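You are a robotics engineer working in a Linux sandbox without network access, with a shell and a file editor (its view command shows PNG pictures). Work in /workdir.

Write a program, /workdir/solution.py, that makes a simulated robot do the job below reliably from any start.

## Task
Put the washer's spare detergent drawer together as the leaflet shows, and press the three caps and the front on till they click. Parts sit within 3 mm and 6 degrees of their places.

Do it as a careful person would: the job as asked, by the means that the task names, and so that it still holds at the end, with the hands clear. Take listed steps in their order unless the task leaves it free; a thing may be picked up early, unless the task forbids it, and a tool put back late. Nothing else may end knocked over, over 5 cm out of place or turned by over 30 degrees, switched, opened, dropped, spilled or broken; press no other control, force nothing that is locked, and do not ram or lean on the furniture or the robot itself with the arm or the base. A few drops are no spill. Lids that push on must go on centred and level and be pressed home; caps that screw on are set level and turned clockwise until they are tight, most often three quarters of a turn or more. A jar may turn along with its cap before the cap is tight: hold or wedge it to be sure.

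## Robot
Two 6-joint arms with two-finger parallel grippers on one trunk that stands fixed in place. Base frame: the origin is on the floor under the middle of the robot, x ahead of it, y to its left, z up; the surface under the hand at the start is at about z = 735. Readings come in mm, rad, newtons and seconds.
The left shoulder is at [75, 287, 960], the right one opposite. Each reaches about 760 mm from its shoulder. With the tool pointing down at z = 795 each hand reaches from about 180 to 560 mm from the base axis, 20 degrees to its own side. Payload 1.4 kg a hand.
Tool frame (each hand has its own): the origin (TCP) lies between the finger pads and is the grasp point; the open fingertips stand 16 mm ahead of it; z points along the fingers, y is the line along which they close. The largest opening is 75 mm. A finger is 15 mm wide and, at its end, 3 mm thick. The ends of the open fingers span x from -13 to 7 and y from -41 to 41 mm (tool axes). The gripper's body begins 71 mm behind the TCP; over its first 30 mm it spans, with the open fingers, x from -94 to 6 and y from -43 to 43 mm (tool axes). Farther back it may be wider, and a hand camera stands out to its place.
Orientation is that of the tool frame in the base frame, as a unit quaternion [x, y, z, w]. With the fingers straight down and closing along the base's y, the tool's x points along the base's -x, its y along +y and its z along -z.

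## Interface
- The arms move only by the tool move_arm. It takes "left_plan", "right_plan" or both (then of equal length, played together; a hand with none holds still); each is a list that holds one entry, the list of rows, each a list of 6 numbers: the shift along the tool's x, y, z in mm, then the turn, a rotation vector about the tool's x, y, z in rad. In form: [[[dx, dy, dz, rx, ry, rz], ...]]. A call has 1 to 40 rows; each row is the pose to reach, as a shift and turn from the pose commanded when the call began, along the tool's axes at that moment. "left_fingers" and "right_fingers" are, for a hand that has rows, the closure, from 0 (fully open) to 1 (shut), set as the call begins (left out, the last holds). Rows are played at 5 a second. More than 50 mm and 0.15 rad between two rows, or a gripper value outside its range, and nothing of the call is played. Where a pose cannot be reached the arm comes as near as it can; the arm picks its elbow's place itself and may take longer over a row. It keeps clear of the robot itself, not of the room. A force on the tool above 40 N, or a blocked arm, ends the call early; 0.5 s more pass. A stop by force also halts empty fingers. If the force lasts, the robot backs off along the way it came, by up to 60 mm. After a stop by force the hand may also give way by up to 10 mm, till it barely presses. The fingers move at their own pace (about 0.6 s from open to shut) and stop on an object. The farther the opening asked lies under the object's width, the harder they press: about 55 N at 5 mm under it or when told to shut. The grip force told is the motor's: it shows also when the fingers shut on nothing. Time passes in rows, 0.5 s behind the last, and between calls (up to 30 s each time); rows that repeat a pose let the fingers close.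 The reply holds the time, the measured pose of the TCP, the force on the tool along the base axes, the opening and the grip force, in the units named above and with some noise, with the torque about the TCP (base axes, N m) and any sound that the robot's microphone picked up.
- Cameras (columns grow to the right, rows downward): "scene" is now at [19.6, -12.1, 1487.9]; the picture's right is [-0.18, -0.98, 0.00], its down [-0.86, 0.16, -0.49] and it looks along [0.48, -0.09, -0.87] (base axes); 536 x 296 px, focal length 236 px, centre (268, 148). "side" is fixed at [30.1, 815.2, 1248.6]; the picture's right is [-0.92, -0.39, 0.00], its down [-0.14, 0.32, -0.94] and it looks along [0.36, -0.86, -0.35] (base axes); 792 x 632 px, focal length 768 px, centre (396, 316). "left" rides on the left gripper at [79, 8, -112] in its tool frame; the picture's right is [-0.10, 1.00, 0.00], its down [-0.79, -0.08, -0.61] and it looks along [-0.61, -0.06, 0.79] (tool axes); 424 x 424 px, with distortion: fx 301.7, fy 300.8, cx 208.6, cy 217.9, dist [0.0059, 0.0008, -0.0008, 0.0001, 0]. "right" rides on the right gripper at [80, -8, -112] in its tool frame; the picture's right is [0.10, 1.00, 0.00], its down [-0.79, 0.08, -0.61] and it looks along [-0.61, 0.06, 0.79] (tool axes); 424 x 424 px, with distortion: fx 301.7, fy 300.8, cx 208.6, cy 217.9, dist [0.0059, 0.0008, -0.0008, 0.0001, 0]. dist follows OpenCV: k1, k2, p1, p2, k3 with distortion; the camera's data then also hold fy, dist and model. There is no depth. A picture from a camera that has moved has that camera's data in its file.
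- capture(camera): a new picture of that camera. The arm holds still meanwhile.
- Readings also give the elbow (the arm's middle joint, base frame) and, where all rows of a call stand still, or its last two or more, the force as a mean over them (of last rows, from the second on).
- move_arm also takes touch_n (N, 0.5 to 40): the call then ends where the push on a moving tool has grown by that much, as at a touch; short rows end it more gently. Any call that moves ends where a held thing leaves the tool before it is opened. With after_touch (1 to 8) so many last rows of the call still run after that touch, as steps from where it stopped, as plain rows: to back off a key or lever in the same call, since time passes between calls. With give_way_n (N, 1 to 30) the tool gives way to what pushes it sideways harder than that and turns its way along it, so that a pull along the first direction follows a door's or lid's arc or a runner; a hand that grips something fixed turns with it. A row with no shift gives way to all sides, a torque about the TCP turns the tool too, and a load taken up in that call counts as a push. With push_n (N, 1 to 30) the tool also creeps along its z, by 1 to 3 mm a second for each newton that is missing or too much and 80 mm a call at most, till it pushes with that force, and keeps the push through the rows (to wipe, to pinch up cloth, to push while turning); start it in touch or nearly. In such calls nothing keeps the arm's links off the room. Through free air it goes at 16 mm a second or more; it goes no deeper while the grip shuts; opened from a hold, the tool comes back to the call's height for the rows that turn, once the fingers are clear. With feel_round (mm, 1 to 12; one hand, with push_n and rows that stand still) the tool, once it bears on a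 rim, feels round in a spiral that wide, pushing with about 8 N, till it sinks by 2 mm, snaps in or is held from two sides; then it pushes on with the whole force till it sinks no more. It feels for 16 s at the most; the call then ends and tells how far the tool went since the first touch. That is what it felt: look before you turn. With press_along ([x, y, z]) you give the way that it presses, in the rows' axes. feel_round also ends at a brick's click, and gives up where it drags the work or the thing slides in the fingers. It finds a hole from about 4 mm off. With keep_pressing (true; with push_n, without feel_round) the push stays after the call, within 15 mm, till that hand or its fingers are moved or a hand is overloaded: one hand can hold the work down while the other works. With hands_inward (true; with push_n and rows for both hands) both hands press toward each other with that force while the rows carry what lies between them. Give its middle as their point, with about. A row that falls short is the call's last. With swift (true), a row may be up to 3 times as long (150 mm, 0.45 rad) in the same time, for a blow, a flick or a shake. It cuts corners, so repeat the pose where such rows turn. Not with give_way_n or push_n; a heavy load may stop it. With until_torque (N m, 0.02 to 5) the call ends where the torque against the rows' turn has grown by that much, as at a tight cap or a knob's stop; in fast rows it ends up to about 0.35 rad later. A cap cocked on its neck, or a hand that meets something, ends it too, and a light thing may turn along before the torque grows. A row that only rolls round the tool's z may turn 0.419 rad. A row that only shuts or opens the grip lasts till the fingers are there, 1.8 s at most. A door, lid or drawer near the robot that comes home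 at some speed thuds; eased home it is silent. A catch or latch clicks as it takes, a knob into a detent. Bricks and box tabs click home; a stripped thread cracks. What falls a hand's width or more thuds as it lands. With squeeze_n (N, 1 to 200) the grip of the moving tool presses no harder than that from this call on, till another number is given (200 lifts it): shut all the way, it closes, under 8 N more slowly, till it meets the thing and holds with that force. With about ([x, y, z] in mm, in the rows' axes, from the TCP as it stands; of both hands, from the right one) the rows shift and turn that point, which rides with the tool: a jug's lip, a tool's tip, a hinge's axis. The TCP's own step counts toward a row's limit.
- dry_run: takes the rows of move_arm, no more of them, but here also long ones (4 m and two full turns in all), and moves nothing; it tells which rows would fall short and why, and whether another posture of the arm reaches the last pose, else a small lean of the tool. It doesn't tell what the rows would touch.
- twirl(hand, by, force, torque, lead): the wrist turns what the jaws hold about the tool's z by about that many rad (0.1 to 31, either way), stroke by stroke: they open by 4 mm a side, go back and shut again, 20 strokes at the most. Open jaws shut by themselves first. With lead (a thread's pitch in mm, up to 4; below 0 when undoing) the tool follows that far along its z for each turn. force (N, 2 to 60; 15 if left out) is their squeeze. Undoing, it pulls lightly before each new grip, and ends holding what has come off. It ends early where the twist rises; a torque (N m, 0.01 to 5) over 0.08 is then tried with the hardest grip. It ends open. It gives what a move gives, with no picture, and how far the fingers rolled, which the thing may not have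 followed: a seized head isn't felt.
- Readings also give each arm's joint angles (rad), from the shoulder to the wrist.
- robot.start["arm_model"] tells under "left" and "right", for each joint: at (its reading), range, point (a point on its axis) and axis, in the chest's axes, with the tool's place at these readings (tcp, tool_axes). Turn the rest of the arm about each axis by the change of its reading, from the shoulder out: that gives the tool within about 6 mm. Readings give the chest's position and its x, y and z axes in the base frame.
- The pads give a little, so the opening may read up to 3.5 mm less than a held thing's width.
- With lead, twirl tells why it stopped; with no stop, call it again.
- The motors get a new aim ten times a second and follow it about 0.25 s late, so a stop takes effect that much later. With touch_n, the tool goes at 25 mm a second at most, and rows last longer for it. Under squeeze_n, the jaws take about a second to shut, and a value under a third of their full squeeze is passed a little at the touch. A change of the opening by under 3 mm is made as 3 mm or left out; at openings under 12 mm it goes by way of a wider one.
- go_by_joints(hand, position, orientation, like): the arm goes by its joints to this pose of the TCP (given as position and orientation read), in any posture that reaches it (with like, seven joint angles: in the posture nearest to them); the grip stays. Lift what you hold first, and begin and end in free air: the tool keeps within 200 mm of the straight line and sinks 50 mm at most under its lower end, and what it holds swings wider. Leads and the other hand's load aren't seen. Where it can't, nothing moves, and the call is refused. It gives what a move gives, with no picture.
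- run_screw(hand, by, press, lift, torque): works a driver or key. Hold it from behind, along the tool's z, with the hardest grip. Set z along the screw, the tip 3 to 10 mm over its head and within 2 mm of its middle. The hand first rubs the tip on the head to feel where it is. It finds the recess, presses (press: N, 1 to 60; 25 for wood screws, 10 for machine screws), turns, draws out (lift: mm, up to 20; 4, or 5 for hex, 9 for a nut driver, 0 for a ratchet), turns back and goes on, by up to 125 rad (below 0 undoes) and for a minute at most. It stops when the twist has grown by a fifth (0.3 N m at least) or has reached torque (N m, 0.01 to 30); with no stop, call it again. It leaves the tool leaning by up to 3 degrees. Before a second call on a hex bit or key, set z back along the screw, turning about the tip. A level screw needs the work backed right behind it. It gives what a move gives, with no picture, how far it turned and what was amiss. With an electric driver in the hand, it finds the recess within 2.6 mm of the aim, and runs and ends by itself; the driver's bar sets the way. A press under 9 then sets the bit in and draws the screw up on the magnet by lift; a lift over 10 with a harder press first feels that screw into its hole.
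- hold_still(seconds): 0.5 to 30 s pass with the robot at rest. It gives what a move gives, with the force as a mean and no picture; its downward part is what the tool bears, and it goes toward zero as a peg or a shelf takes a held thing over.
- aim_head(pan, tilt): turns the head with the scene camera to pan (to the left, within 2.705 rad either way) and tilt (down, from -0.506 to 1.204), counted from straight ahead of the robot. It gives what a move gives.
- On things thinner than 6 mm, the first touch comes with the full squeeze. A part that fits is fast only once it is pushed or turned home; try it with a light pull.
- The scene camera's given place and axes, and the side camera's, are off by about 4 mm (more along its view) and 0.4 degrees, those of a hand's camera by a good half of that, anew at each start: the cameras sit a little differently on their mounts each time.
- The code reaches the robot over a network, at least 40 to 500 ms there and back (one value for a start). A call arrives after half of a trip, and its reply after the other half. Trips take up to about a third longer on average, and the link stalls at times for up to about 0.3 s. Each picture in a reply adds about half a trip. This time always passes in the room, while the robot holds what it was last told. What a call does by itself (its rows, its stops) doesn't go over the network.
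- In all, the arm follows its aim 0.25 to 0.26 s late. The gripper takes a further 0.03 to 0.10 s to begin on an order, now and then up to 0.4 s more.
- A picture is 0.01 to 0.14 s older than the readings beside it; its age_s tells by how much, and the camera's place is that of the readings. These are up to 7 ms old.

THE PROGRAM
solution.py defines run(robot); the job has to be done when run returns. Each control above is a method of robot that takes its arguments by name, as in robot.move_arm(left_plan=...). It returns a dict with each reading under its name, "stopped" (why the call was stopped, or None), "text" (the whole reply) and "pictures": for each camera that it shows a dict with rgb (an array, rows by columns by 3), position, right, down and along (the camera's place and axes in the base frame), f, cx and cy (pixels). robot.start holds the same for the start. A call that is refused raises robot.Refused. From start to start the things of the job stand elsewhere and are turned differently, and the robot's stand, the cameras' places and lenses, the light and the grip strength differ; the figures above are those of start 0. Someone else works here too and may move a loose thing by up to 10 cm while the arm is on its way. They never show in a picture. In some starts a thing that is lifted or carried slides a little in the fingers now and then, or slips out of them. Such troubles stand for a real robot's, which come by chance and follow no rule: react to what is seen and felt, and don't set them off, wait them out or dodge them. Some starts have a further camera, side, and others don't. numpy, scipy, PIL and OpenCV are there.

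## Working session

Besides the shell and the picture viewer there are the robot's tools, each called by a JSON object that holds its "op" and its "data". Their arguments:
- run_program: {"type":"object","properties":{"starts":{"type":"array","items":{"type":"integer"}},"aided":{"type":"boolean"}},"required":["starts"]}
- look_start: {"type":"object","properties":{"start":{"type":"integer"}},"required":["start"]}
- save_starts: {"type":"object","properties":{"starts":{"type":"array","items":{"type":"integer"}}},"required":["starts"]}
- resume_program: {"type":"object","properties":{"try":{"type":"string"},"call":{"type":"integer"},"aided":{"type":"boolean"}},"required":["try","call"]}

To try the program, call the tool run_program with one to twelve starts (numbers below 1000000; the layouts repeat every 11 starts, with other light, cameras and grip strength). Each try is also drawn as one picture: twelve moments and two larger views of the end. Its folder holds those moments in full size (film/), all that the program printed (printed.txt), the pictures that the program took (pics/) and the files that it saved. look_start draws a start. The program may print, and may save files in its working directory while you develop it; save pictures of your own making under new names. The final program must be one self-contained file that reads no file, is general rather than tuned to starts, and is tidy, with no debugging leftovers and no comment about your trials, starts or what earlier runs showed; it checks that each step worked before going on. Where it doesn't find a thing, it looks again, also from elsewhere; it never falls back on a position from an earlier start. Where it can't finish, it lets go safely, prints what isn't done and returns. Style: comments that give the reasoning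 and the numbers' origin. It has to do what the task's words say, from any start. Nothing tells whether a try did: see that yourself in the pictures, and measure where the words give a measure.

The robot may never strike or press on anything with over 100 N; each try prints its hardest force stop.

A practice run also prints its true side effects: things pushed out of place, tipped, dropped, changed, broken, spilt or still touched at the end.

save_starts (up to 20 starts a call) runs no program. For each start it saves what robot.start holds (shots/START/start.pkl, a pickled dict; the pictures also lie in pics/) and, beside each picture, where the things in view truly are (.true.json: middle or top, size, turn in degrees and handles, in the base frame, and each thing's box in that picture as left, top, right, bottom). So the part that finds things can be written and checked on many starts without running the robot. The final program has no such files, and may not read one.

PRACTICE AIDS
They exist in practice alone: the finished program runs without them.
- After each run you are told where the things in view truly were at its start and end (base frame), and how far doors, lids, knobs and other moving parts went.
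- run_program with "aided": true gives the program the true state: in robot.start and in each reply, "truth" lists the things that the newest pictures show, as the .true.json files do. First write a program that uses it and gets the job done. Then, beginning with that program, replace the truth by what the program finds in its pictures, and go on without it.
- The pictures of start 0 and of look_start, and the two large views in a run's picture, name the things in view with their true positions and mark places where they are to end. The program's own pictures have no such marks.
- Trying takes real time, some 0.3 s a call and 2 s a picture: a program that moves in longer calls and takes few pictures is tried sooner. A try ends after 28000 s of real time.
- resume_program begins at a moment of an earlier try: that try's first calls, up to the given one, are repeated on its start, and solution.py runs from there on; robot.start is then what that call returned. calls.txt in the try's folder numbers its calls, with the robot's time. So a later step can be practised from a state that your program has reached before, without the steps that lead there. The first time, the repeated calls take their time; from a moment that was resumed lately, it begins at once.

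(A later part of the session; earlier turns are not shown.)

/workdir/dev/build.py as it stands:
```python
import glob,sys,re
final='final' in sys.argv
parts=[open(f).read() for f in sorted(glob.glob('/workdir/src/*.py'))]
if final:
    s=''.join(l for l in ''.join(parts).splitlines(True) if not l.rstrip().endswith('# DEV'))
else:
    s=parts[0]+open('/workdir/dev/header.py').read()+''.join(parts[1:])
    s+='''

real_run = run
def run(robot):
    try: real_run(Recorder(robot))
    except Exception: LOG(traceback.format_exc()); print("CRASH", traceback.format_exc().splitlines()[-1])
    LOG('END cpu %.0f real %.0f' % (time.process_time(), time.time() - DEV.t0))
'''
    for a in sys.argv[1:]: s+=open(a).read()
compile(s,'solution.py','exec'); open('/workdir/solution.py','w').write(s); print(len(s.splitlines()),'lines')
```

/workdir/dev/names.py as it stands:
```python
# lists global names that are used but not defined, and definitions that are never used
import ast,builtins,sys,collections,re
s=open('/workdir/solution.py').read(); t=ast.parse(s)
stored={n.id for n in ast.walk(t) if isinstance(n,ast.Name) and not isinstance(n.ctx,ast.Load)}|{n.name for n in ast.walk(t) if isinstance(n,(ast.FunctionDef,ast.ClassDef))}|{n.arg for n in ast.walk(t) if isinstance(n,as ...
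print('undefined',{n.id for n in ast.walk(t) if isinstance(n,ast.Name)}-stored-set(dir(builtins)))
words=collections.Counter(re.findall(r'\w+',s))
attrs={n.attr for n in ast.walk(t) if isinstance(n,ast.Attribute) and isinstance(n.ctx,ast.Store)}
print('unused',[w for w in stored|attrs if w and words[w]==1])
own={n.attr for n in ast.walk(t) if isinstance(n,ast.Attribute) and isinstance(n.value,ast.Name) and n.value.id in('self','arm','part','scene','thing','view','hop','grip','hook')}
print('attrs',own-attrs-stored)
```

{"op": "run_program", "data": {"starts": [70,71,72,73,74,75,76,77,78,79,80]}}

```text
start 70: the program ran to its end; ended at 1487 s after 651 calls; force stops 0; side effects: none; picture: runs/029_start70/film.png
truly, at the start (base frame, mm): detergent drawer shell middle [456.0, -11.0, 762.0], turned -91.0 degrees; divider middle [415.0, -295.0, 772.0], turned -91.0 degrees; divider middle [414.0, -355.0, 772.0], turned -91.0 degrees; green insert middle [381.0, 210.0, 767.0], turned -14.0 degrees; yellow insert middle [454.0, 390.0, 763.0], turned -106.0 degrees; blue insert middle [600.0, -93.0, 767.0], turned 73.0 degrees; green siphon cap middle [486.0, -369.0, 755.0], turned 89.0 degrees; yellow siphon cap middle [505.0, -297.0, 765.0], turned -91.0 degrees; blue siphon cap middle [523.0, 283.0, 765.0], turned -91.0 degrees; drawer front middle [452.0, -221.0, 770.0], turned -91.0 degrees; small orange t-shirt middle [501.0, 568.0, 766.0], its own corners (two of the hem, then the upper outer ends) [[469.0, 557.0, 744.0], [495.0, 550.0, 736.0], [559.0, 482.0, 736.0], [474.0, 668.0, 737.0]], the middle of its top edge [545.0, 585.0, 737.0], 21% lying open; small folded t-shirt middle [308.0, 827.0, 766.0], turned -89.0 degrees
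truly, at the end (base frame, mm): detergent drawer shell middle [281.0, -16.0, 753.0], turned 93.0 degrees; divider middle [314.0, -70.0, 767.0], turned -86.0 degrees; divider middle [309.0, 16.0, 767.0], turned -87.0 degrees; green insert middle [255.0, -100.0, 762.0], turned -87.0 degrees; yellow insert middle [250.0, -24.0, 762.0], turned 94.0 degrees; blue insert middle [245.0, 50.0, 762.0], turned 94.0 degrees; green siphon cap middle [255.0, -100.0, 778.0], turned 64.0 degrees; yellow siphon cap middle [250.0, -24.0, 778.0], turned 76.0 degrees; blue siphon cap middle [245.0, 50.0, 778.0], turned 88.0 degrees; drawer front middle [273.0, 112.0, 765.0], turned 94.0 degrees; small folded t-shirt middle [308.0, 827.0, 766.0], turned -89.0 degrees; small folded t-shirt middle [307.0, 830.0, 745.0], turned -91.0 degrees
the right arm halted: stopped in row 6 (right hand): the held thing left the tool; the commanded pose is now the measured one
The drawer is put together.

start 71: the program ran to its end; ended at 1319 s after 612 calls; force stops 0; side effects: none; picture: runs/029_start71/film.png
truly, at the start (base frame, mm): detergent drawer shell middle [434.0, 243.0, 762.0], turned -37.0 degrees; divider middle [478.0, -25.0, 772.0], turned -90.0 degrees; divider middle [478.0, -85.0, 772.0], turned -90.0 degrees; green insert middle [671.0, 260.0, 765.0], turned -74.0 degrees; yellow insert middle [398.0, 622.0, 763.0], turned -59.0 degrees; blue insert middle [524.0, 441.0, 767.0], turned 125.0 degrees; green siphon cap middle [568.0, -85.0, 765.0], turned -90.0 degrees; yellow siphon cap middle [568.0, -25.0, 765.0], turned -90.0 degrees; blue siphon cap middle [572.0, 533.0, 755.0], turned -170.0 degrees; drawer front middle [509.0, 53.0,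 761.0], turned -94.0 degrees; washer drawer parts board middle [543.0, 250.0, 745.0], turned -90.0 degrees
truly, at the end (base frame, mm): detergent drawer shell middle [320.0, 8.0, 753.0], turned 97.0 degrees; divider middle [357.0, -43.0, 767.0], turned -83.0 degrees; divider middle [347.0, 42.0, 767.0], turned -83.0 degrees; green insert middle [299.0, -75.0, 762.0], turned -83.0 degrees; yellow insert middle [290.0, -1.0, 762.0], turned 97.0 degrees; blue insert middle [282.0, 74.0, 762.0], turned -83.0 degrees; green siphon cap middle [299.0, -75.0, 778.0], turned 89.0 degrees; yellow siphon cap middle [290.0, -1.0, 778.0], turned 14.0 degrees; blue siphon cap middle [282.0, 74.0, 778.0], turned 55.0 degrees; drawer front middle [305.0, 136.0, 765.0], turned 97.0 degrees
The drawer is put together.

start 72: the program ran to its end; ended at 1323 s after 537 calls; force stops 0; side effects: none; picture: runs/029_start72/film.png
truly, at the start (base frame, mm): detergent drawer shell middle [548.0, 6.0, 762.0], turned 79.0 degrees; divider middle [445.0, -269.0, 772.0], turned -88.0 degrees; divider middle [446.0, -329.0, 772.0], turned -88.0 degrees; green insert middle [627.0, 241.0, 765.0], turned -9.0 degrees; yellow insert middle [542.0, 359.0, 767.0], turned -56.0 degrees; blue insert middle [260.0, 265.0, 758.0], turned 69.0 degrees; green siphon cap middle [536.0, -326.0, 765.0], turned -88.0 degrees; yellow siphon cap middle [518.0, -235.0, 755.0], turned 24.0 degrees; blue siphon cap middle [512.0, 234.0, 755.0], turned -71.0 degrees; drawer front middle [478.0, -193.0, 770.0], turned -88.0 degrees; small orange t-shirt middle [501.0, 568.0, 766.0], its own corners (two of the hem, then the upper outer ends) [[469.0, 557.0, 744.0], [495.0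, 550.0, 736.0], [559.0, 482.0, 736.0], [474.0, 668.0, 737.0]], the middle of its top edge [545.0, 585.0, 737.0], 21% lying open; small folded t-shirt middle [308.0, 827.0, 766.0], turned -89.0 degrees
truly, at the end (base frame, mm): detergent drawer shell middle [276.0, -8.0, 753.0], turned 90.0 degrees; divider middle [306.0, -63.0, 767.0], turned -90.0 degrees; divider middle [306.0, 22.0, 767.0], turned -90.0 degrees; green insert middle [246.0, -90.0, 762.0], turned 90.0 degrees; yellow insert middle [246.0, -15.0, 762.0], turned -90.0 degrees; blue insert middle [245.0, 60.0, 762.0], turned -89.0 degrees; green siphon cap middle [246.0, -90.0, 778.0], turned -78.0 degrees; yellow siphon cap middle [246.0, -15.0, 778.0], turned 79.0 degrees; blue siphon cap middle [245.0, 60.0, 778.0], turned 103.0 degrees; drawer front middle [276.0, 120.0, 765.0], turned 90.0 degrees; small folded t-shirt middle [308.0, 827.0, 766.0], turned -89.0 degrees; small folded t-shirt middle [307.0, 830.0, 745.0], turned -91.0 degrees
The drawer is put together.

start 73: the program ran to its end; ended at 1434 s after 587 calls; force stops 0; side effects: none; picture: runs/029_start73/film.png
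truly, at the start (base frame, mm): detergent drawer shell middle [504.0, 154.0, 762.0], turned -9.0 degrees; divider middle [498.0, -124.0, 772.0], turned -87.0 degrees; divider middle [501.0, -184.0, 772.0], turned -87.0 degrees; green insert middle [636.0, 313.0, 767.0], turned 71.0 degrees; yellow insert middle [461.0, 503.0, 767.0], turned -175.0 degrees; blue insert middle [641.0, 469.0, 767.0], turned 92.0 degrees; green siphon cap middle [590.0, -288.0, 745.0], turned -85.0 degrees; yellow siphon cap middle [588.0, -120.0, 765.0], turned -87.0 degrees; blue siphon cap middle [553.0, 379.0, 755.0], turned 132.0 degrees; drawer front middle [530.0, -47.0, 770.0], turned -87.0 degrees
truly, at the end (base frame, mm): detergent drawer shell middle [313.0, 15.0, 753.0], turned -89.0 degrees; divider middle [282.0, 69.0, 767.0], turned -90.0 degrees; divider middle [283.0, -16.0, 767.0], turned -90.0 degrees; green insert middle [342.0, 97.0, 762.0], turned 91.0 degrees; yellow insert middle [343.0, 22.0, 762.0], turned 91.0 degrees; blue insert middle [345.0, -53.0, 762.0], turned 91.0 degrees; green siphon cap middle [342.0, 97.0, 778.0], turned 123.0 degrees; yellow siphon cap middle [343.0, 22.0, 778.0], turned 123.0 degrees; blue siphon cap middle [345.0, -53.0, 778.0], turned 112.0 degrees; drawer front middle [314.0, -114.0, 765.0], turned -90.0 degrees
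The drawer is put together.

start 74: the program ran to its end; ended at 2012 s after 835 calls; force stops 0; side effects: none; picture: runs/029_start74/film.png
truly, at the start (base frame, mm): detergent drawer shell middle [588.0, 44.0, 762.0], turned 74.0 degrees; divider middle [487.0, -228.0, 772.0], turned -92.0 degrees; divider middle [485.0, -288.0, 772.0], turned -92.0 degrees; green insert middle [370.0, 200.0, 758.0], turned -175.0 degrees; yellow insert middle [324.0, 374.0, 758.0], turned -162.0 degrees; blue insert middle [521.0, 442.0, 764.0], turned -82.0 degrees; green siphon cap middle [573.0, -358.0, 745.0], turned -168.0 degrees; yellow siphon cap middle [577.0, -231.0, 765.0], turned -92.0 degrees; blue siphon cap middle [596.0, 293.0, 755.0], turned 90.0 degrees; drawer front middle [524.0, -155.0, 770.0], turned -92.0 degrees; washer drawer parts board middle [560.0, 44.0, 745.0], turned -92.0 degrees
truly, at the end (base frame, mm): detergent drawer shell middle [311.0, -55.0, 753.0], turned 85.0 degrees; divider middle [337.0, -112.0, 767.0], turned -95.0 degrees; divider middle [343.0, -28.0, 767.0], turned -95.0 degrees; green insert middle [275.0, -132.0, 762.0], turned 85.0 degrees; yellow insert middle [280.0, -59.0, 762.0], turned 85.0 degrees; blue insert middle [286.0, 17.0, 762.0], turned -94.0 degrees; green siphon cap middle [275.0, -132.0, 778.0], turned 46.0 degrees; yellow siphon cap middle [280.0, -59.0, 778.0], turned 125.0 degrees; blue siphon cap middle [286.0, 17.0, 778.0], turned 2.0 degrees; drawer front middle [322.0, 73.0, 765.0], turned 85.0 degrees
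the part isn't rightly between the fingers
the right arm halted: stopped in row 6 (right hand): the held thing left the tool; the commanded pose is now the measured one
the front doesn't keep still
the right arm halted: stopped in row 6 (right hand): the held thing left the tool; the commanded pose is now the measured one
the right arm halted: stopped in row 5 (right hand): the held thing left the tool; the commanded pose is now the measured one
The drawer is put together.

start 75: the program ran to its end; ended at 1271 s after 583 calls; force stops 0; side effects: none; picture: runs/029_start75/film.png
truly, at the start (base frame, mm): detergent drawer shell middle [578.0, 38.0, 762.0], turned 5.0 degrees; divider middle [478.0, -225.0, 772.0], turned -90.0 degrees; divider middle [478.0, -285.0, 772.0], turned -90.0 degrees; green insert middle [393.0, 144.0, 763.0], turned 19.0 degrees; yellow insert middle [342.0, 412.0, 758.0], turned -122.0 degrees; blue insert middle [261.0, 156.0, 758.0], turned -48.0 degrees; green siphon cap middle [578.0, -298.0, 755.0], turned 24.0 degrees; yellow siphon cap middle [568.0, -225.0, 765.0], turned -90.0 degrees; blue siphon cap middle [591.0, 315.0, 754.0], turned 60.0 degrees; drawer front middle [543.0, -125.0, 761.0], turned -36.0 degrees; washer drawer parts board middle [543.0, 50.0, 745.0], turned -90.0 degrees
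truly, at the end (base frame, mm): detergent drawer shell middle [318.0, -47.0, 753.0], turned -90.0 degrees; divider middle [287.0, 8.0, 767.0], turned -91.0 degrees; divider middle [287.0, -77.0, 767.0], turned -90.0 degrees; green insert middle [349.0, 35.0, 762.0], turned -90.0 degrees; yellow insert middle [348.0, -40.0, 762.0], turned 90.0 degrees; blue insert middle [348.0, -116.0, 762.0], turned 90.0 degrees; green siphon cap middle [349.0, 35.0, 778.0], turned 127.0 degrees; yellow siphon cap middle [348.0, -40.0, 778.0], turned 149.0 degrees; blue siphon cap middle [348.0, -116.0, 778.0], turned 30.0 degrees; drawer front middle [317.0, -175.0, 765.0], turned -90.0 degrees
The drawer is put together.

start 76: the program ran to its end; ended at 1249 s after 587 calls; force stops 0; side effects: none; picture: runs/029_start76/film.png
truly, at the start (base frame, mm): detergent drawer shell middle [588.0, 40.0, 762.0], turned 3.0 degrees; divider middle [470.0, -214.0, 772.0], turned -93.0 degrees; divider middle [466.0, -274.0, 772.0], turned -93.0 degrees; green insert middle [511.0, 259.0, 767.0], turned 2.0 degrees; yellow insert middle [552.0, 431.0, 767.0], turned 178.0 degrees; blue insert middle [668.0, 239.0, 767.0], turned -76.0 degrees; green siphon cap middle [545.0, -304.0, 755.0], turned 88.0 degrees; yellow siphon cap middle [559.0, -219.0, 765.0], turned -93.0 degrees; blue siphon cap middle [590.0, 271.0, 755.0], turned -29.0 degrees; drawer front middle [498.0, -141.0, 761.0], turned -68.0 degrees; small orange t-shirt middle [551.0, 618.0, 766.0], its own corners (two of the hem, then the upper outer ends) [[519.0, 607.0, 744.0], [545.0, 600.0, 736.0], [609.0, 532.0, 736.0], [524.0, 718.0, 737.0]], the middle of its top edge [595.0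, 635.0, 737.0], 21% lying open
truly, at the end (base frame, mm): detergent drawer shell middle [320.0, 16.0, 753.0], turned -87.0 degrees; divider middle [287.0, 69.0, 767.0], turned -87.0 degrees; divider middle [291.0, -16.0, 767.0], turned -88.0 degrees; green insert middle [346.0, 98.0, 762.0], turned -87.0 degrees; yellow insert middle [350.0, 24.0, 762.0], turned 93.0 degrees; blue insert middle [354.0, -51.0, 762.0], turned -87.0 degrees; green siphon cap middle [346.0, 98.0, 778.0], turned 120.0 degrees; yellow siphon cap middle [350.0, 24.0, 778.0], turned -13.0 degrees; blue siphon cap middle [354.0, -51.0, 778.0], turned -177.0 degrees; drawer front middle [327.0, -113.0, 765.0], turned -87.0 degrees
The drawer is put together.

start 77: the program ran to its end; ended at 1949 s after 795 calls; force stops 0; side effects: none; picture: runs/029_start77/film.png
truly, at the start (base frame, mm): detergent drawer shell middle [445.0, -33.0, 762.0], turned -81.0 degrees; divider middle [454.0, -320.0, 772.0], turned -81.0 degrees; divider middle [463.0, -380.0, 772.0], turned -81.0 degrees; green insert middle [433.0, 139.0, 767.0], turned -148.0 degrees; yellow insert middle [373.0, 229.0, 767.0], turned -90.0 degrees; blue insert middle [556.0, 261.0, 766.0], turned 158.0 degrees; green siphon cap middle [533.0, -504.0, 745.0], turned -20.0 degrees; yellow siphon cap middle [542.0, -306.0, 765.0], turned -81.0 degrees; blue siphon cap middle [459.0, 267.0, 765.0], turned -81.0 degrees; drawer front middle [511.0, -208.0, 761.0], turned -79.0 degrees; small orange t-shirt middle [501.0, 518.0, 766.0], its own corners (two of the hem, then the upper outer ends) [[469.0, 507.0, 744.0], [495.0, 500.0, 736.0], [559.0, 432.0, 736.0], [474.0, 618.0, 737.0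]], the middle of its top edge [545.0, 535.0, 737.0], 21% lying open; small folded t-shirt middle [308.0, 777.0, 766.0], turned -89.0 degrees; small folded t-shirt middle [307.0, 780.0, 745.0], turned -91.0 degrees
truly, at the end (base frame, mm): detergent drawer shell middle [266.0, -35.0, 753.0], turned 106.0 degrees; divider middle [311.0, -79.0, 767.0], turned -74.0 degrees; divider middle [286.0, 3.0, 767.0], turned -74.0 degrees; green insert middle [259.0, -122.0, 762.0], turned 106.0 degrees; yellow insert middle [238.0, -49.0, 762.0], turned 106.0 degrees; blue insert middle [217.0, 22.0, 762.0], turned 107.0 degrees; green siphon cap middle [259.0, -122.0, 778.0], turned 133.0 degrees; yellow siphon cap middle [238.0, -49.0, 778.0], turned 91.0 degrees; blue siphon cap middle [217.0, 22.0, 778.0], turned -149.0 degrees; drawer front middle [230.0, 88.0, 765.0], turned 106.0 degrees; small folded t-shirt middle [308.0, 777.0, 766.0], turned -89.0 degrees; small folded t-shirt middle [307.0, 780.0, 745.0], turned -91.0 degrees
the left arm halted: stopped in row 11 (left hand): the held thing left the tool; the commanded pose is now the measured one
the part isn't rightly between the fingers
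the right arm halted: out of reach
the front or its seat is not to be seen
the right arm halted: stopped in row 9 (right hand): the held thing left the tool; the commanded pose is now the measured one
The drawer is put together.

start 78: the program ran to its end; ended at 1402 s after 652 calls; force stops 0; side effects: none; picture: runs/029_start78/film.png
truly, at the start (base frame, mm): detergent drawer shell middle [515.0, -128.0, 762.0], turned -90.0 degrees; divider middle [480.0, -413.0, 772.0], turned -90.0 degrees; divider middle [480.0, -473.0, 772.0], turned -90.0 degrees; green insert middle [371.0, -233.0, 758.0], turned 152.0 degrees; yellow insert middle [562.0, 63.0, 767.0], turned -32.0 degrees; blue insert middle [659.0, 74.0, 767.0], turned 2.0 degrees; green siphon cap middle [585.0, -564.0, 745.0], turned -2.0 degrees; yellow siphon cap middle [570.0, -413.0, 765.0], turned -90.0 degrees; blue siphon cap middle [559.0, 168.0, 755.0], turned 62.0 degrees; drawer front middle [513.0, -350.0, 761.0], turned -82.0 degrees; small orange t-shirt middle [551.0, 418.0, 766.0], its own corners (two of the hem, then the upper outer ends) [[519.0, 407.0, 744.0], [545.0, 400.0, 736.0], [609.0, 332.0, 736.0], [524.0, 518.0, 737.0]], the middle of its top edge [595.0, 435.0, 737.0], 21% lying open; small folded t-shirt middle [358.0, 677.0, 766.0], turned -89.0 degrees; small folded t-shirt middle [357.0, 680.0, 745.0], turned -91.0 degrees; washer drawer parts board middle [545.0, -138.0, 745.0], turned -90.0 degrees
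truly, at the end (base frame, mm): detergent drawer shell middle [308.0, -14.0, 753.0], turned -91.0 degrees; divider middle [280.0, 41.0, 767.0], turned -91.0 degrees; divider middle [277.0, -43.0, 767.0], turned -90.0 degrees; green insert middle [340.0, 66.0, 762.0], turned -91.0 degrees; yellow insert middle [339.0, -9.0, 762.0], turned 89.0 degrees; blue insert middle [338.0, -84.0, 762.0], turned -91.0 degrees; green siphon cap middle [340.0, 66.0, 778.0], turned 144.0 degrees; yellow siphon cap middle [339.0, -9.0, 778.0], turned -46.0 degrees; blue siphon cap middle [338.0, -84.0, 778.0], turned 19.0 degrees; drawer front middle [307.0, -142.0, 765.0], turned -91.0 degrees; small folded t-shirt middle [358.0, 677.0, 766.0], turned -89.0 degrees; small folded t-shirt middle [357.0, 680.0, 745.0], turned -91.0 degrees
The drawer is put together.

start 79: the program ran to its end; ended at 1468 s after 695 calls; force stops 0; side effects: none; picture: runs/029_start79/film.png
truly, at the start (base frame, mm): detergent drawer shell middle [442.0, 236.0, 762.0], turned -12.0 degrees; divider middle [477.0, -35.0, 772.0], turned -90.0 degrees; divider middle [477.0, -95.0, 772.0], turned -90.0 degrees; green insert middle [485.0, 441.0, 767.0], turned 19.0 degrees; yellow insert middle [432.0, 593.0, 767.0], turned -122.0 degrees; blue insert middle [667.0, 374.0, 765.0], turned -19.0 degrees; green siphon cap middle [552.0, -201.0, 745.0], turned -65.0 degrees; yellow siphon cap middle [567.0, -35.0, 765.0], turned -90.0 degrees; blue siphon cap middle [568.0, 545.0, 765.0], turned -90.0 degrees; drawer front middle [514.0, 39.0, 761.0], turned -128.0 degrees; washer drawer parts board middle [540.0, 240.0, 745.0], turned -90.0 degrees
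truly, at the end (base frame, mm): detergent drawer shell middle [313.0, 5.0, 753.0], turned 85.0 degrees; divider middle [339.0, -53.0, 767.0], turned -94.0 degrees; divider middle [346.0, 32.0, 767.0], turned -95.0 degrees; green insert middle [276.0, -73.0, 762.0], turned -95.0 degrees; yellow insert middle [281.0, 2.0, 762.0], turned 85.0 degrees; blue insert middle [288.0, 77.0, 762.0], turned -95.0 degrees; green siphon cap middle [276.0, -73.0, 778.0], turned -84.0 degrees; yellow siphon cap middle [281.0, 2.0, 778.0], turned 0.0 degrees; blue siphon cap middle [288.0, 77.0, 778.0], turned -164.0 degrees; drawer front middle [324.0, 133.0, 765.0], turned 85.0 degrees
The drawer is put together.

start 80: the program ran to its end; ended at 1295 s after 574 calls; force stops 0; side effects: none; picture: runs/029_start80/film.png
truly, at the start (base frame, mm): detergent drawer shell middle [453.0, -54.0, 762.0], turned -86.0 degrees; divider middle [437.0, -341.0, 772.0], turned -86.0 degrees; divider middle [441.0, -400.0, 772.0], turned -86.0 degrees; green insert middle [591.0, 0.0, 767.0], turned 137.0 degrees; yellow insert middle [433.0, 187.0, 767.0], turned 9.0 degrees; blue insert middle [582.0, 206.0, 767.0], turned -144.0 degrees; green siphon cap middle [541.0, -433.0, 755.0], turned -177.0 degrees; yellow siphon cap middle [527.0, -335.0, 765.0], turned -86.0 degrees; blue siphon cap middle [494.0, 244.0, 765.0], turned -86.0 degrees; drawer front middle [467.0, -263.0, 770.0], turned -86.0 degrees; washer drawer parts board middle [484.0, -62.0, 745.0], turned -86.0 degrees
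truly, at the end (base frame, mm): detergent drawer shell middle [288.0, -54.0, 753.0], turned 96.0 degrees; divider middle [323.0, -106.0, 767.0], turned -84.0 degrees; divider middle [314.0, -21.0, 767.0], turned -85.0 degrees; green insert middle [265.0, -137.0, 762.0], turned 96.0 degrees; yellow insert middle [258.0, -63.0, 762.0], turned -84.0 degrees; blue insert middle [251.0, 11.0, 762.0], turned 96.0 degrees; green siphon cap middle [265.0, -137.0, 778.0], turned 93.0 degrees; yellow siphon cap middle [258.0, -63.0, 778.0], turned -69.0 degrees; blue siphon cap middle [251.0, 11.0, 778.0], turned -165.0 degrees; drawer front middle [275.0, 74.0, 765.0], turned 95.0 degrees; small folded t-shirt middle [308.0, 777.0, 766.0], turned -89.0 degrees; small folded t-shirt middle [307.0, 780.0, 745.0], turned -91.0 degrees
The drawer is put together.
```

```bash
cd /workdir && python3 dev/build.py final && for s in 70 71 72 73 74 75 76 77 78 79 80; do echo -n "$s: "; awk '/PART/{p=$4" "$5} /rests/{last[p]=$NF} END{for(k in last) if(k~/cap|front/) printf "%s unsnapped=%s; ",k,last[k]; print ""}' runs/029_start$s/log.txt; done; for s in 74 77; do echo "== $s"; awk '/PART front/{f=1} f' runs/029_start$s/log.txt | grep -E "TROUBLE|BLOCKED|PART|hop|gripped|set down|rests|twins" | cut -c1-130 | head -60; done
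```

```text
2284 lines
70: yellow cap unsnapped=False; green cap unsnapped=False; front  unsnapped=False; blue cap unsnapped=False; 
71: yellow cap unsnapped=False; green cap unsnapped=False; front  unsnapped=False; blue cap unsnapped=False; 
72: yellow cap unsnapped=False; green cap unsnapped=False; front  unsnapped=False; blue cap unsnapped=False; 
73: yellow cap unsnapped=False; green cap unsnapped=False; front  unsnapped=False; blue cap unsnapped=False; 
74: yellow cap unsnapped=False; green cap unsnapped=False; front  unsnapped=False; blue cap unsnapped=False; 
75: yellow cap unsnapped=False; green cap unsnapped=False; front  unsnapped=False; blue cap unsnapped=False; 
76: yellow cap unsnapped=False; green cap unsnapped=False; front  unsnapped=False; blue cap unsnapped=False; 
77: yellow cap unsnapped=False; green cap unsnapped=False; front  unsnapped=False; blue cap unsnapped=False; 
78: yellow cap unsnapped=False; green cap unsnapped=False; front  unsnapped=False; blue cap unsnapped=False; 
79: yellow cap unsnapped=False; green cap unsnapped=False; front  unsnapped=False; blue cap unsnapped=False; 
80: yellow cap unsnapped=False; green cap unsnapped=False; front  unsnapped=False; blue cap unsnapped=False; 
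== 74
551 1295 PART front
553 1302       twins [0.69 0.47 0.31 0.53]
553 1302   hop front right 5.7 26.6 54.0 lean 4 last True [324. 129. 738.]
555 1306       twins [0.73 0.51 0.4  0.5 ]
557 1309       twins [0.69 0.45 0.39 0.43]
563 1321    gripped 26.6 26.6 [-0.2 -0.2  1.3  0.1  0.2 -0. ]
567 1327 TROUBLE the right arm halted: stopped in row 6 (right hand): the held thing left the tool; the commanded pose is now the 
573 1354       twins [0.63 0.38 0.51 0.39]
576 1378 PART front
576 1378   hop front left 44.5 52.7 75.0 lean 56 last False [385. 450. 807.]
578 1390       twins [0.28 0.29 0.33 0.28]
583 1407       twins [0.65 0.51 0.69 0.51]
583 1407   hop front right 59.6 52.7 75.0 lean 53 last False [ 376. -441.  807.]
585 1416       twins [0.33 0.26 0.2  0.24]
589 1424       twins [0.71 0.51 0.59 0.45]
589 1424   hop front right 63.7 52.7 75.0 lean 50 last False [ 381. -436.  807.]
593 1434       twins [0.55 0.51 0.61 0.44]
593 1434   hop front right 65.0 52.7 75.0 lean 50 last False [ 381. -436.  807.]
597 1444       twins [0.6  0.5  0.64 0.48]
597 1444   hop front right 62.9 52.7 75.0 lean 52 last False [ 381. -436.  807.]
601 1454       twins [0.57 0.51 0.6  0.44]
601 1454 TROUBLE the front doesn't keep still
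604 1462 PART front
604 1462   hop front right 97.9 52.7 75.0 lean 50 last False [ 465. -450.  807.]
608 1478       twins [0.68 0.52 0.69 0.49]
608 1478   hop front right 91.6 52.7 75.0 lean 52 last False [ 376. -441.  807.]
610 1486       twins [0.33 0.26 0.2  0.23]
614 1494       twins [0.67 0.48 0.53 0.44]
614 1494   hop front right 98.7 52.7 75.0 lean 6 last False [ 346. -360.  748.]
616 1499       twins [0.49 0.38 0.41 0.34]
618 1502       twins [0.43 0.35 0.44 0.34]
620 1508    gripped 52.6 52.7 [ 0.1 -0.7 -0.6  0.1  0.1  0.2]
630 1528    set down [-2.2  0.1  3.1  0.1  0.7  0.2]
633 1532       twins [0.54 0.43 0.63 0.41]
633 1532   hop front right 84.3 52.7 75.0 lean 44 last False [ 385. -430.  807.]
635 1542       twins [0.35 0.21 0.24 0.23]
637 1546       twins [0.32 0.28 0.22 0.26]
643 1558    gripped 52.6 52.7 [ 0.1  0.8 -1.  -0.2  0.1 -0.1]
651 1576    set down [ 1.5  3.7 -0.3 -0.3  0.1  0.6]
654 1580       twins [0.41 0.32 0.4  0.43]
654 1580   hop front right 59.7 26.6 54.0 lean 45 last False [ 316. -360.  735.]
656 1588       twins [0.66 0.41 0.22 0.34]
658 1591       twins [0.69 0.42 0.29 0.36]
664 1603    gripped 26.6 26.6 [ 0.3  0.1 -1.5 -0.  -0.  -0.1]
672 1620    set down [ 1.3 -1.7  2.9 -0.7 -0.   0.3]
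675 1624       twins [0.58 0.49 0.3  0.4 ]
675 1624   hop front right 39.8 26.6 54.0 lean 15 last True [324. 129. 738.]
677 1629       twins [0.71 0.6  0.48 0.51]
679 1632       twins [0.71 0.51 0.4  0.48]
686 1644    gripped 26.5 26.6 [-1.1  0.7 -0.8 -0.1 -0.1 -0.2]
688 1647 TROUBLE the right arm halted: stopped in row 6 (right hand): the held thing left the tool; the commanded pose is now the 
692 1654       twins [0.7  0.6  0.44 0.47]
695 1663 PART front
695 1663 BLOCKED the front can't be gripped
695 1663   hop shell left 11.3 3 22 lean 15 last True [300. -60. 735.]
701 1714   hop shell right 8.9 3 22 lean 15 last True [300. -60. 735.]
713 1747    gripped 2.9 3 [ 0.4 -0.3 -1.1 -0.1 -0.1  0. ]
721 1763    set down [ 2.3 -2.3 -1.6 -0.7 -0.3  0.1]
727 1778 PART front
727 1778   hop front right 1.6 26.6 54.0 lean 3 last True [316.  71. 737.]
== 77
468 1058 PART front
470 1068       twins [0.81 0.52 0.38 0.48]
470 1068   hop front right 43.0 52.7 75.0 lean 46 last False [525.  30. 816.]
472 1074       twins [0.6  0.4  0.39 0.37]
474 1078       twins [0.58 0.36 0.4  0.28]
478 1087    gripped 52.6 52.7 [ 0.5 -0.3 -1.3 -0.   0.5  0.2]
485 1103    set down [ 0.3  2.9 -0.6 -0.1  0.  -0.9]
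488 1108       twins [0.61 0.49 0.29 0.32]
488 1108   hop front left 22.4 26.6 54.0 lean 45 last False [416. 180. 744.]
491 1123       twins [0.59 0.44 0.25 0.37]
493 1127       twins [0.65 0.52 0.32 0.41]
500 1142    gripped 26.7 26.6 [ 2.6  0.5 -0.1  0.1  0.2  0.2]
508 1160    set down [ 1.4 -2.7  1.2 -1.2 -0.3  0.2]
511 1164       twins [0.54 0.43 0.28 0.38]
511 1164   hop front left 1.9 26.6 54.0 lean 0 last True [258. 109. 739.]
513 1174       twins [0.68 0.5  0.42 0.44]
515 1178       twins [0.73 0.47 0.41 0.44]
522 1192    gripped 26.5 26.6 [ 1.6  0.3 -0.2 -0.   0.  -0.3]
526 1200 TROUBLE the left arm halted: stopped in row 11 (left hand): the held thing left the tool; the commanded pose is now the m
530 1207       twins [0.69 0.44 0.49 0.45]
533 1237 PART front
533 1237   hop front left 61.2 52.7 60.7 lean 4 last False [346. 420. 748.]
535 1248       twins [0.6  0.35 0.41 0.42]
537 1252       twins [0.58 0.32 0.42 0.37]
544 1266    gripped 37.6 52.7 [ 1.1  1.6  0.2 -0.2  0.3 -0.1]
546 1271 TROUBLE the part isn't rightly between the fingers
549 1278 PART front
551 1289       twins [0.7  0.65 0.5  0.51]
551 1289   hop front right 3.9 26.6 54.0 lean 24 last True [257. 109. 739.]
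553 1315       twins [0.64 0.59 0.48 0.49]
555 1319       twins [0.65 0.56 0.43 0.46]
562 1333    gripped 27.7 26.6 [-2.3 -0.  -1.3 -0.2 -0.   0.2]
594 1415 TROUBLE the right arm halted: out of reach
599 1427 PART front
642 1555 TROUBLE the front or its seat is not to be seen
644 1559 TROUBLE the right arm halted: stopped in row 9 (right hand): the held thing left the tool; the commanded pose is now the 
649 1575       twins [0.56 0.5  0.57 0.7 ]
652 1583 PART front
652 1583   hop front left 65.5 52.7 75.0 lean 47 last False [507. 117. 816.]
654 1594       twins [0.51 0.35 0.3  0.35]
656 1597       twins [0.47 0.31 0.28 0.3 ]
663 1612    gripped 52.8 52.7 [-0.8 -4.8 -2.1  0.5 -0.5 -0.4]
670 1627    set down [ 5.7  2.   5.  -0.4 -0.2  1.4]
673 1632       twins [0.48 0.31 0.42 0.41]
673 1632   hop front left 30.2 26.6 54.0 lean 45 last False [416. 180. 744.]
675 1640       twins [0.55 0.33 0.24 0.33]
677 1644       twins [0.66 0.44 0.28 0.36]
684 1658    gripped 26.7 26.6 [ 6.4 -2.6 -0.7  0.4  0.6  0.2]
692 1677    set down [-3.1 -3.1 -2.2 -1.3  0.6  0.3]
695 1682       twins [0.54 0.43 0.36 0.36]
695 1682   hop front left 9.7 26.6 54.0 lean 15 last True [246.  96. 739.]
697 1691       twins [0.72 0.53 0.38 0.46]
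699 1694       twins [0.7  0.41 0.37 0.41]
706 1708    gripped 26.5 26.6 [-2.9 -1.8 -1.7 -0.6  0.1  0.7]
779 1911    rests [-0.53 -0.05  0.23 -0.12  1.55 -0.28] True
794 1941    rests [-0.02 -0.3  -0.02  0.3   1.05 -0.26] False
```

```bash
cd /workdir && python3 dev/build.py final && python3 dev/names.py; grep -nE "DEV|LOG\(|SNAP\(|truth|open\('|pickle|traceback" solution.py; cp solution.py final_030.py; rm -rf src_030; cp -r src src_030; head -16 solution.py
```

```text
2284 lines
undefined set()
unused ['run']
attrs {'snug'}
"""Puts the spare detergent drawer together in the leaflet's order: two dividers, three inserts,
their three caps, and the front.

The arms' readings are off by millimetres and degrees, while the seats leave under 1 mm of play.
So every part has a solid model that is fitted to the edges in the pictures, and each fit corrects
one joint estimate of the parts' poses and of the arms' and cameras' errors. The head camera finds
the things; a hand's camera guides each grip and each insertion, and checks what came of it.

The shell is first set where both arms reach it. A part that one grip can't take to its seat is set
down and gripped anew, by either arm. Caps and front are pressed till their snap is heard. Whatever
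has slipped or been moved is searched for, and the step is tried again.
"""
import copy
import itertools
from collections import namedtuple
from functools import cached_property, lru_cache, partial
```

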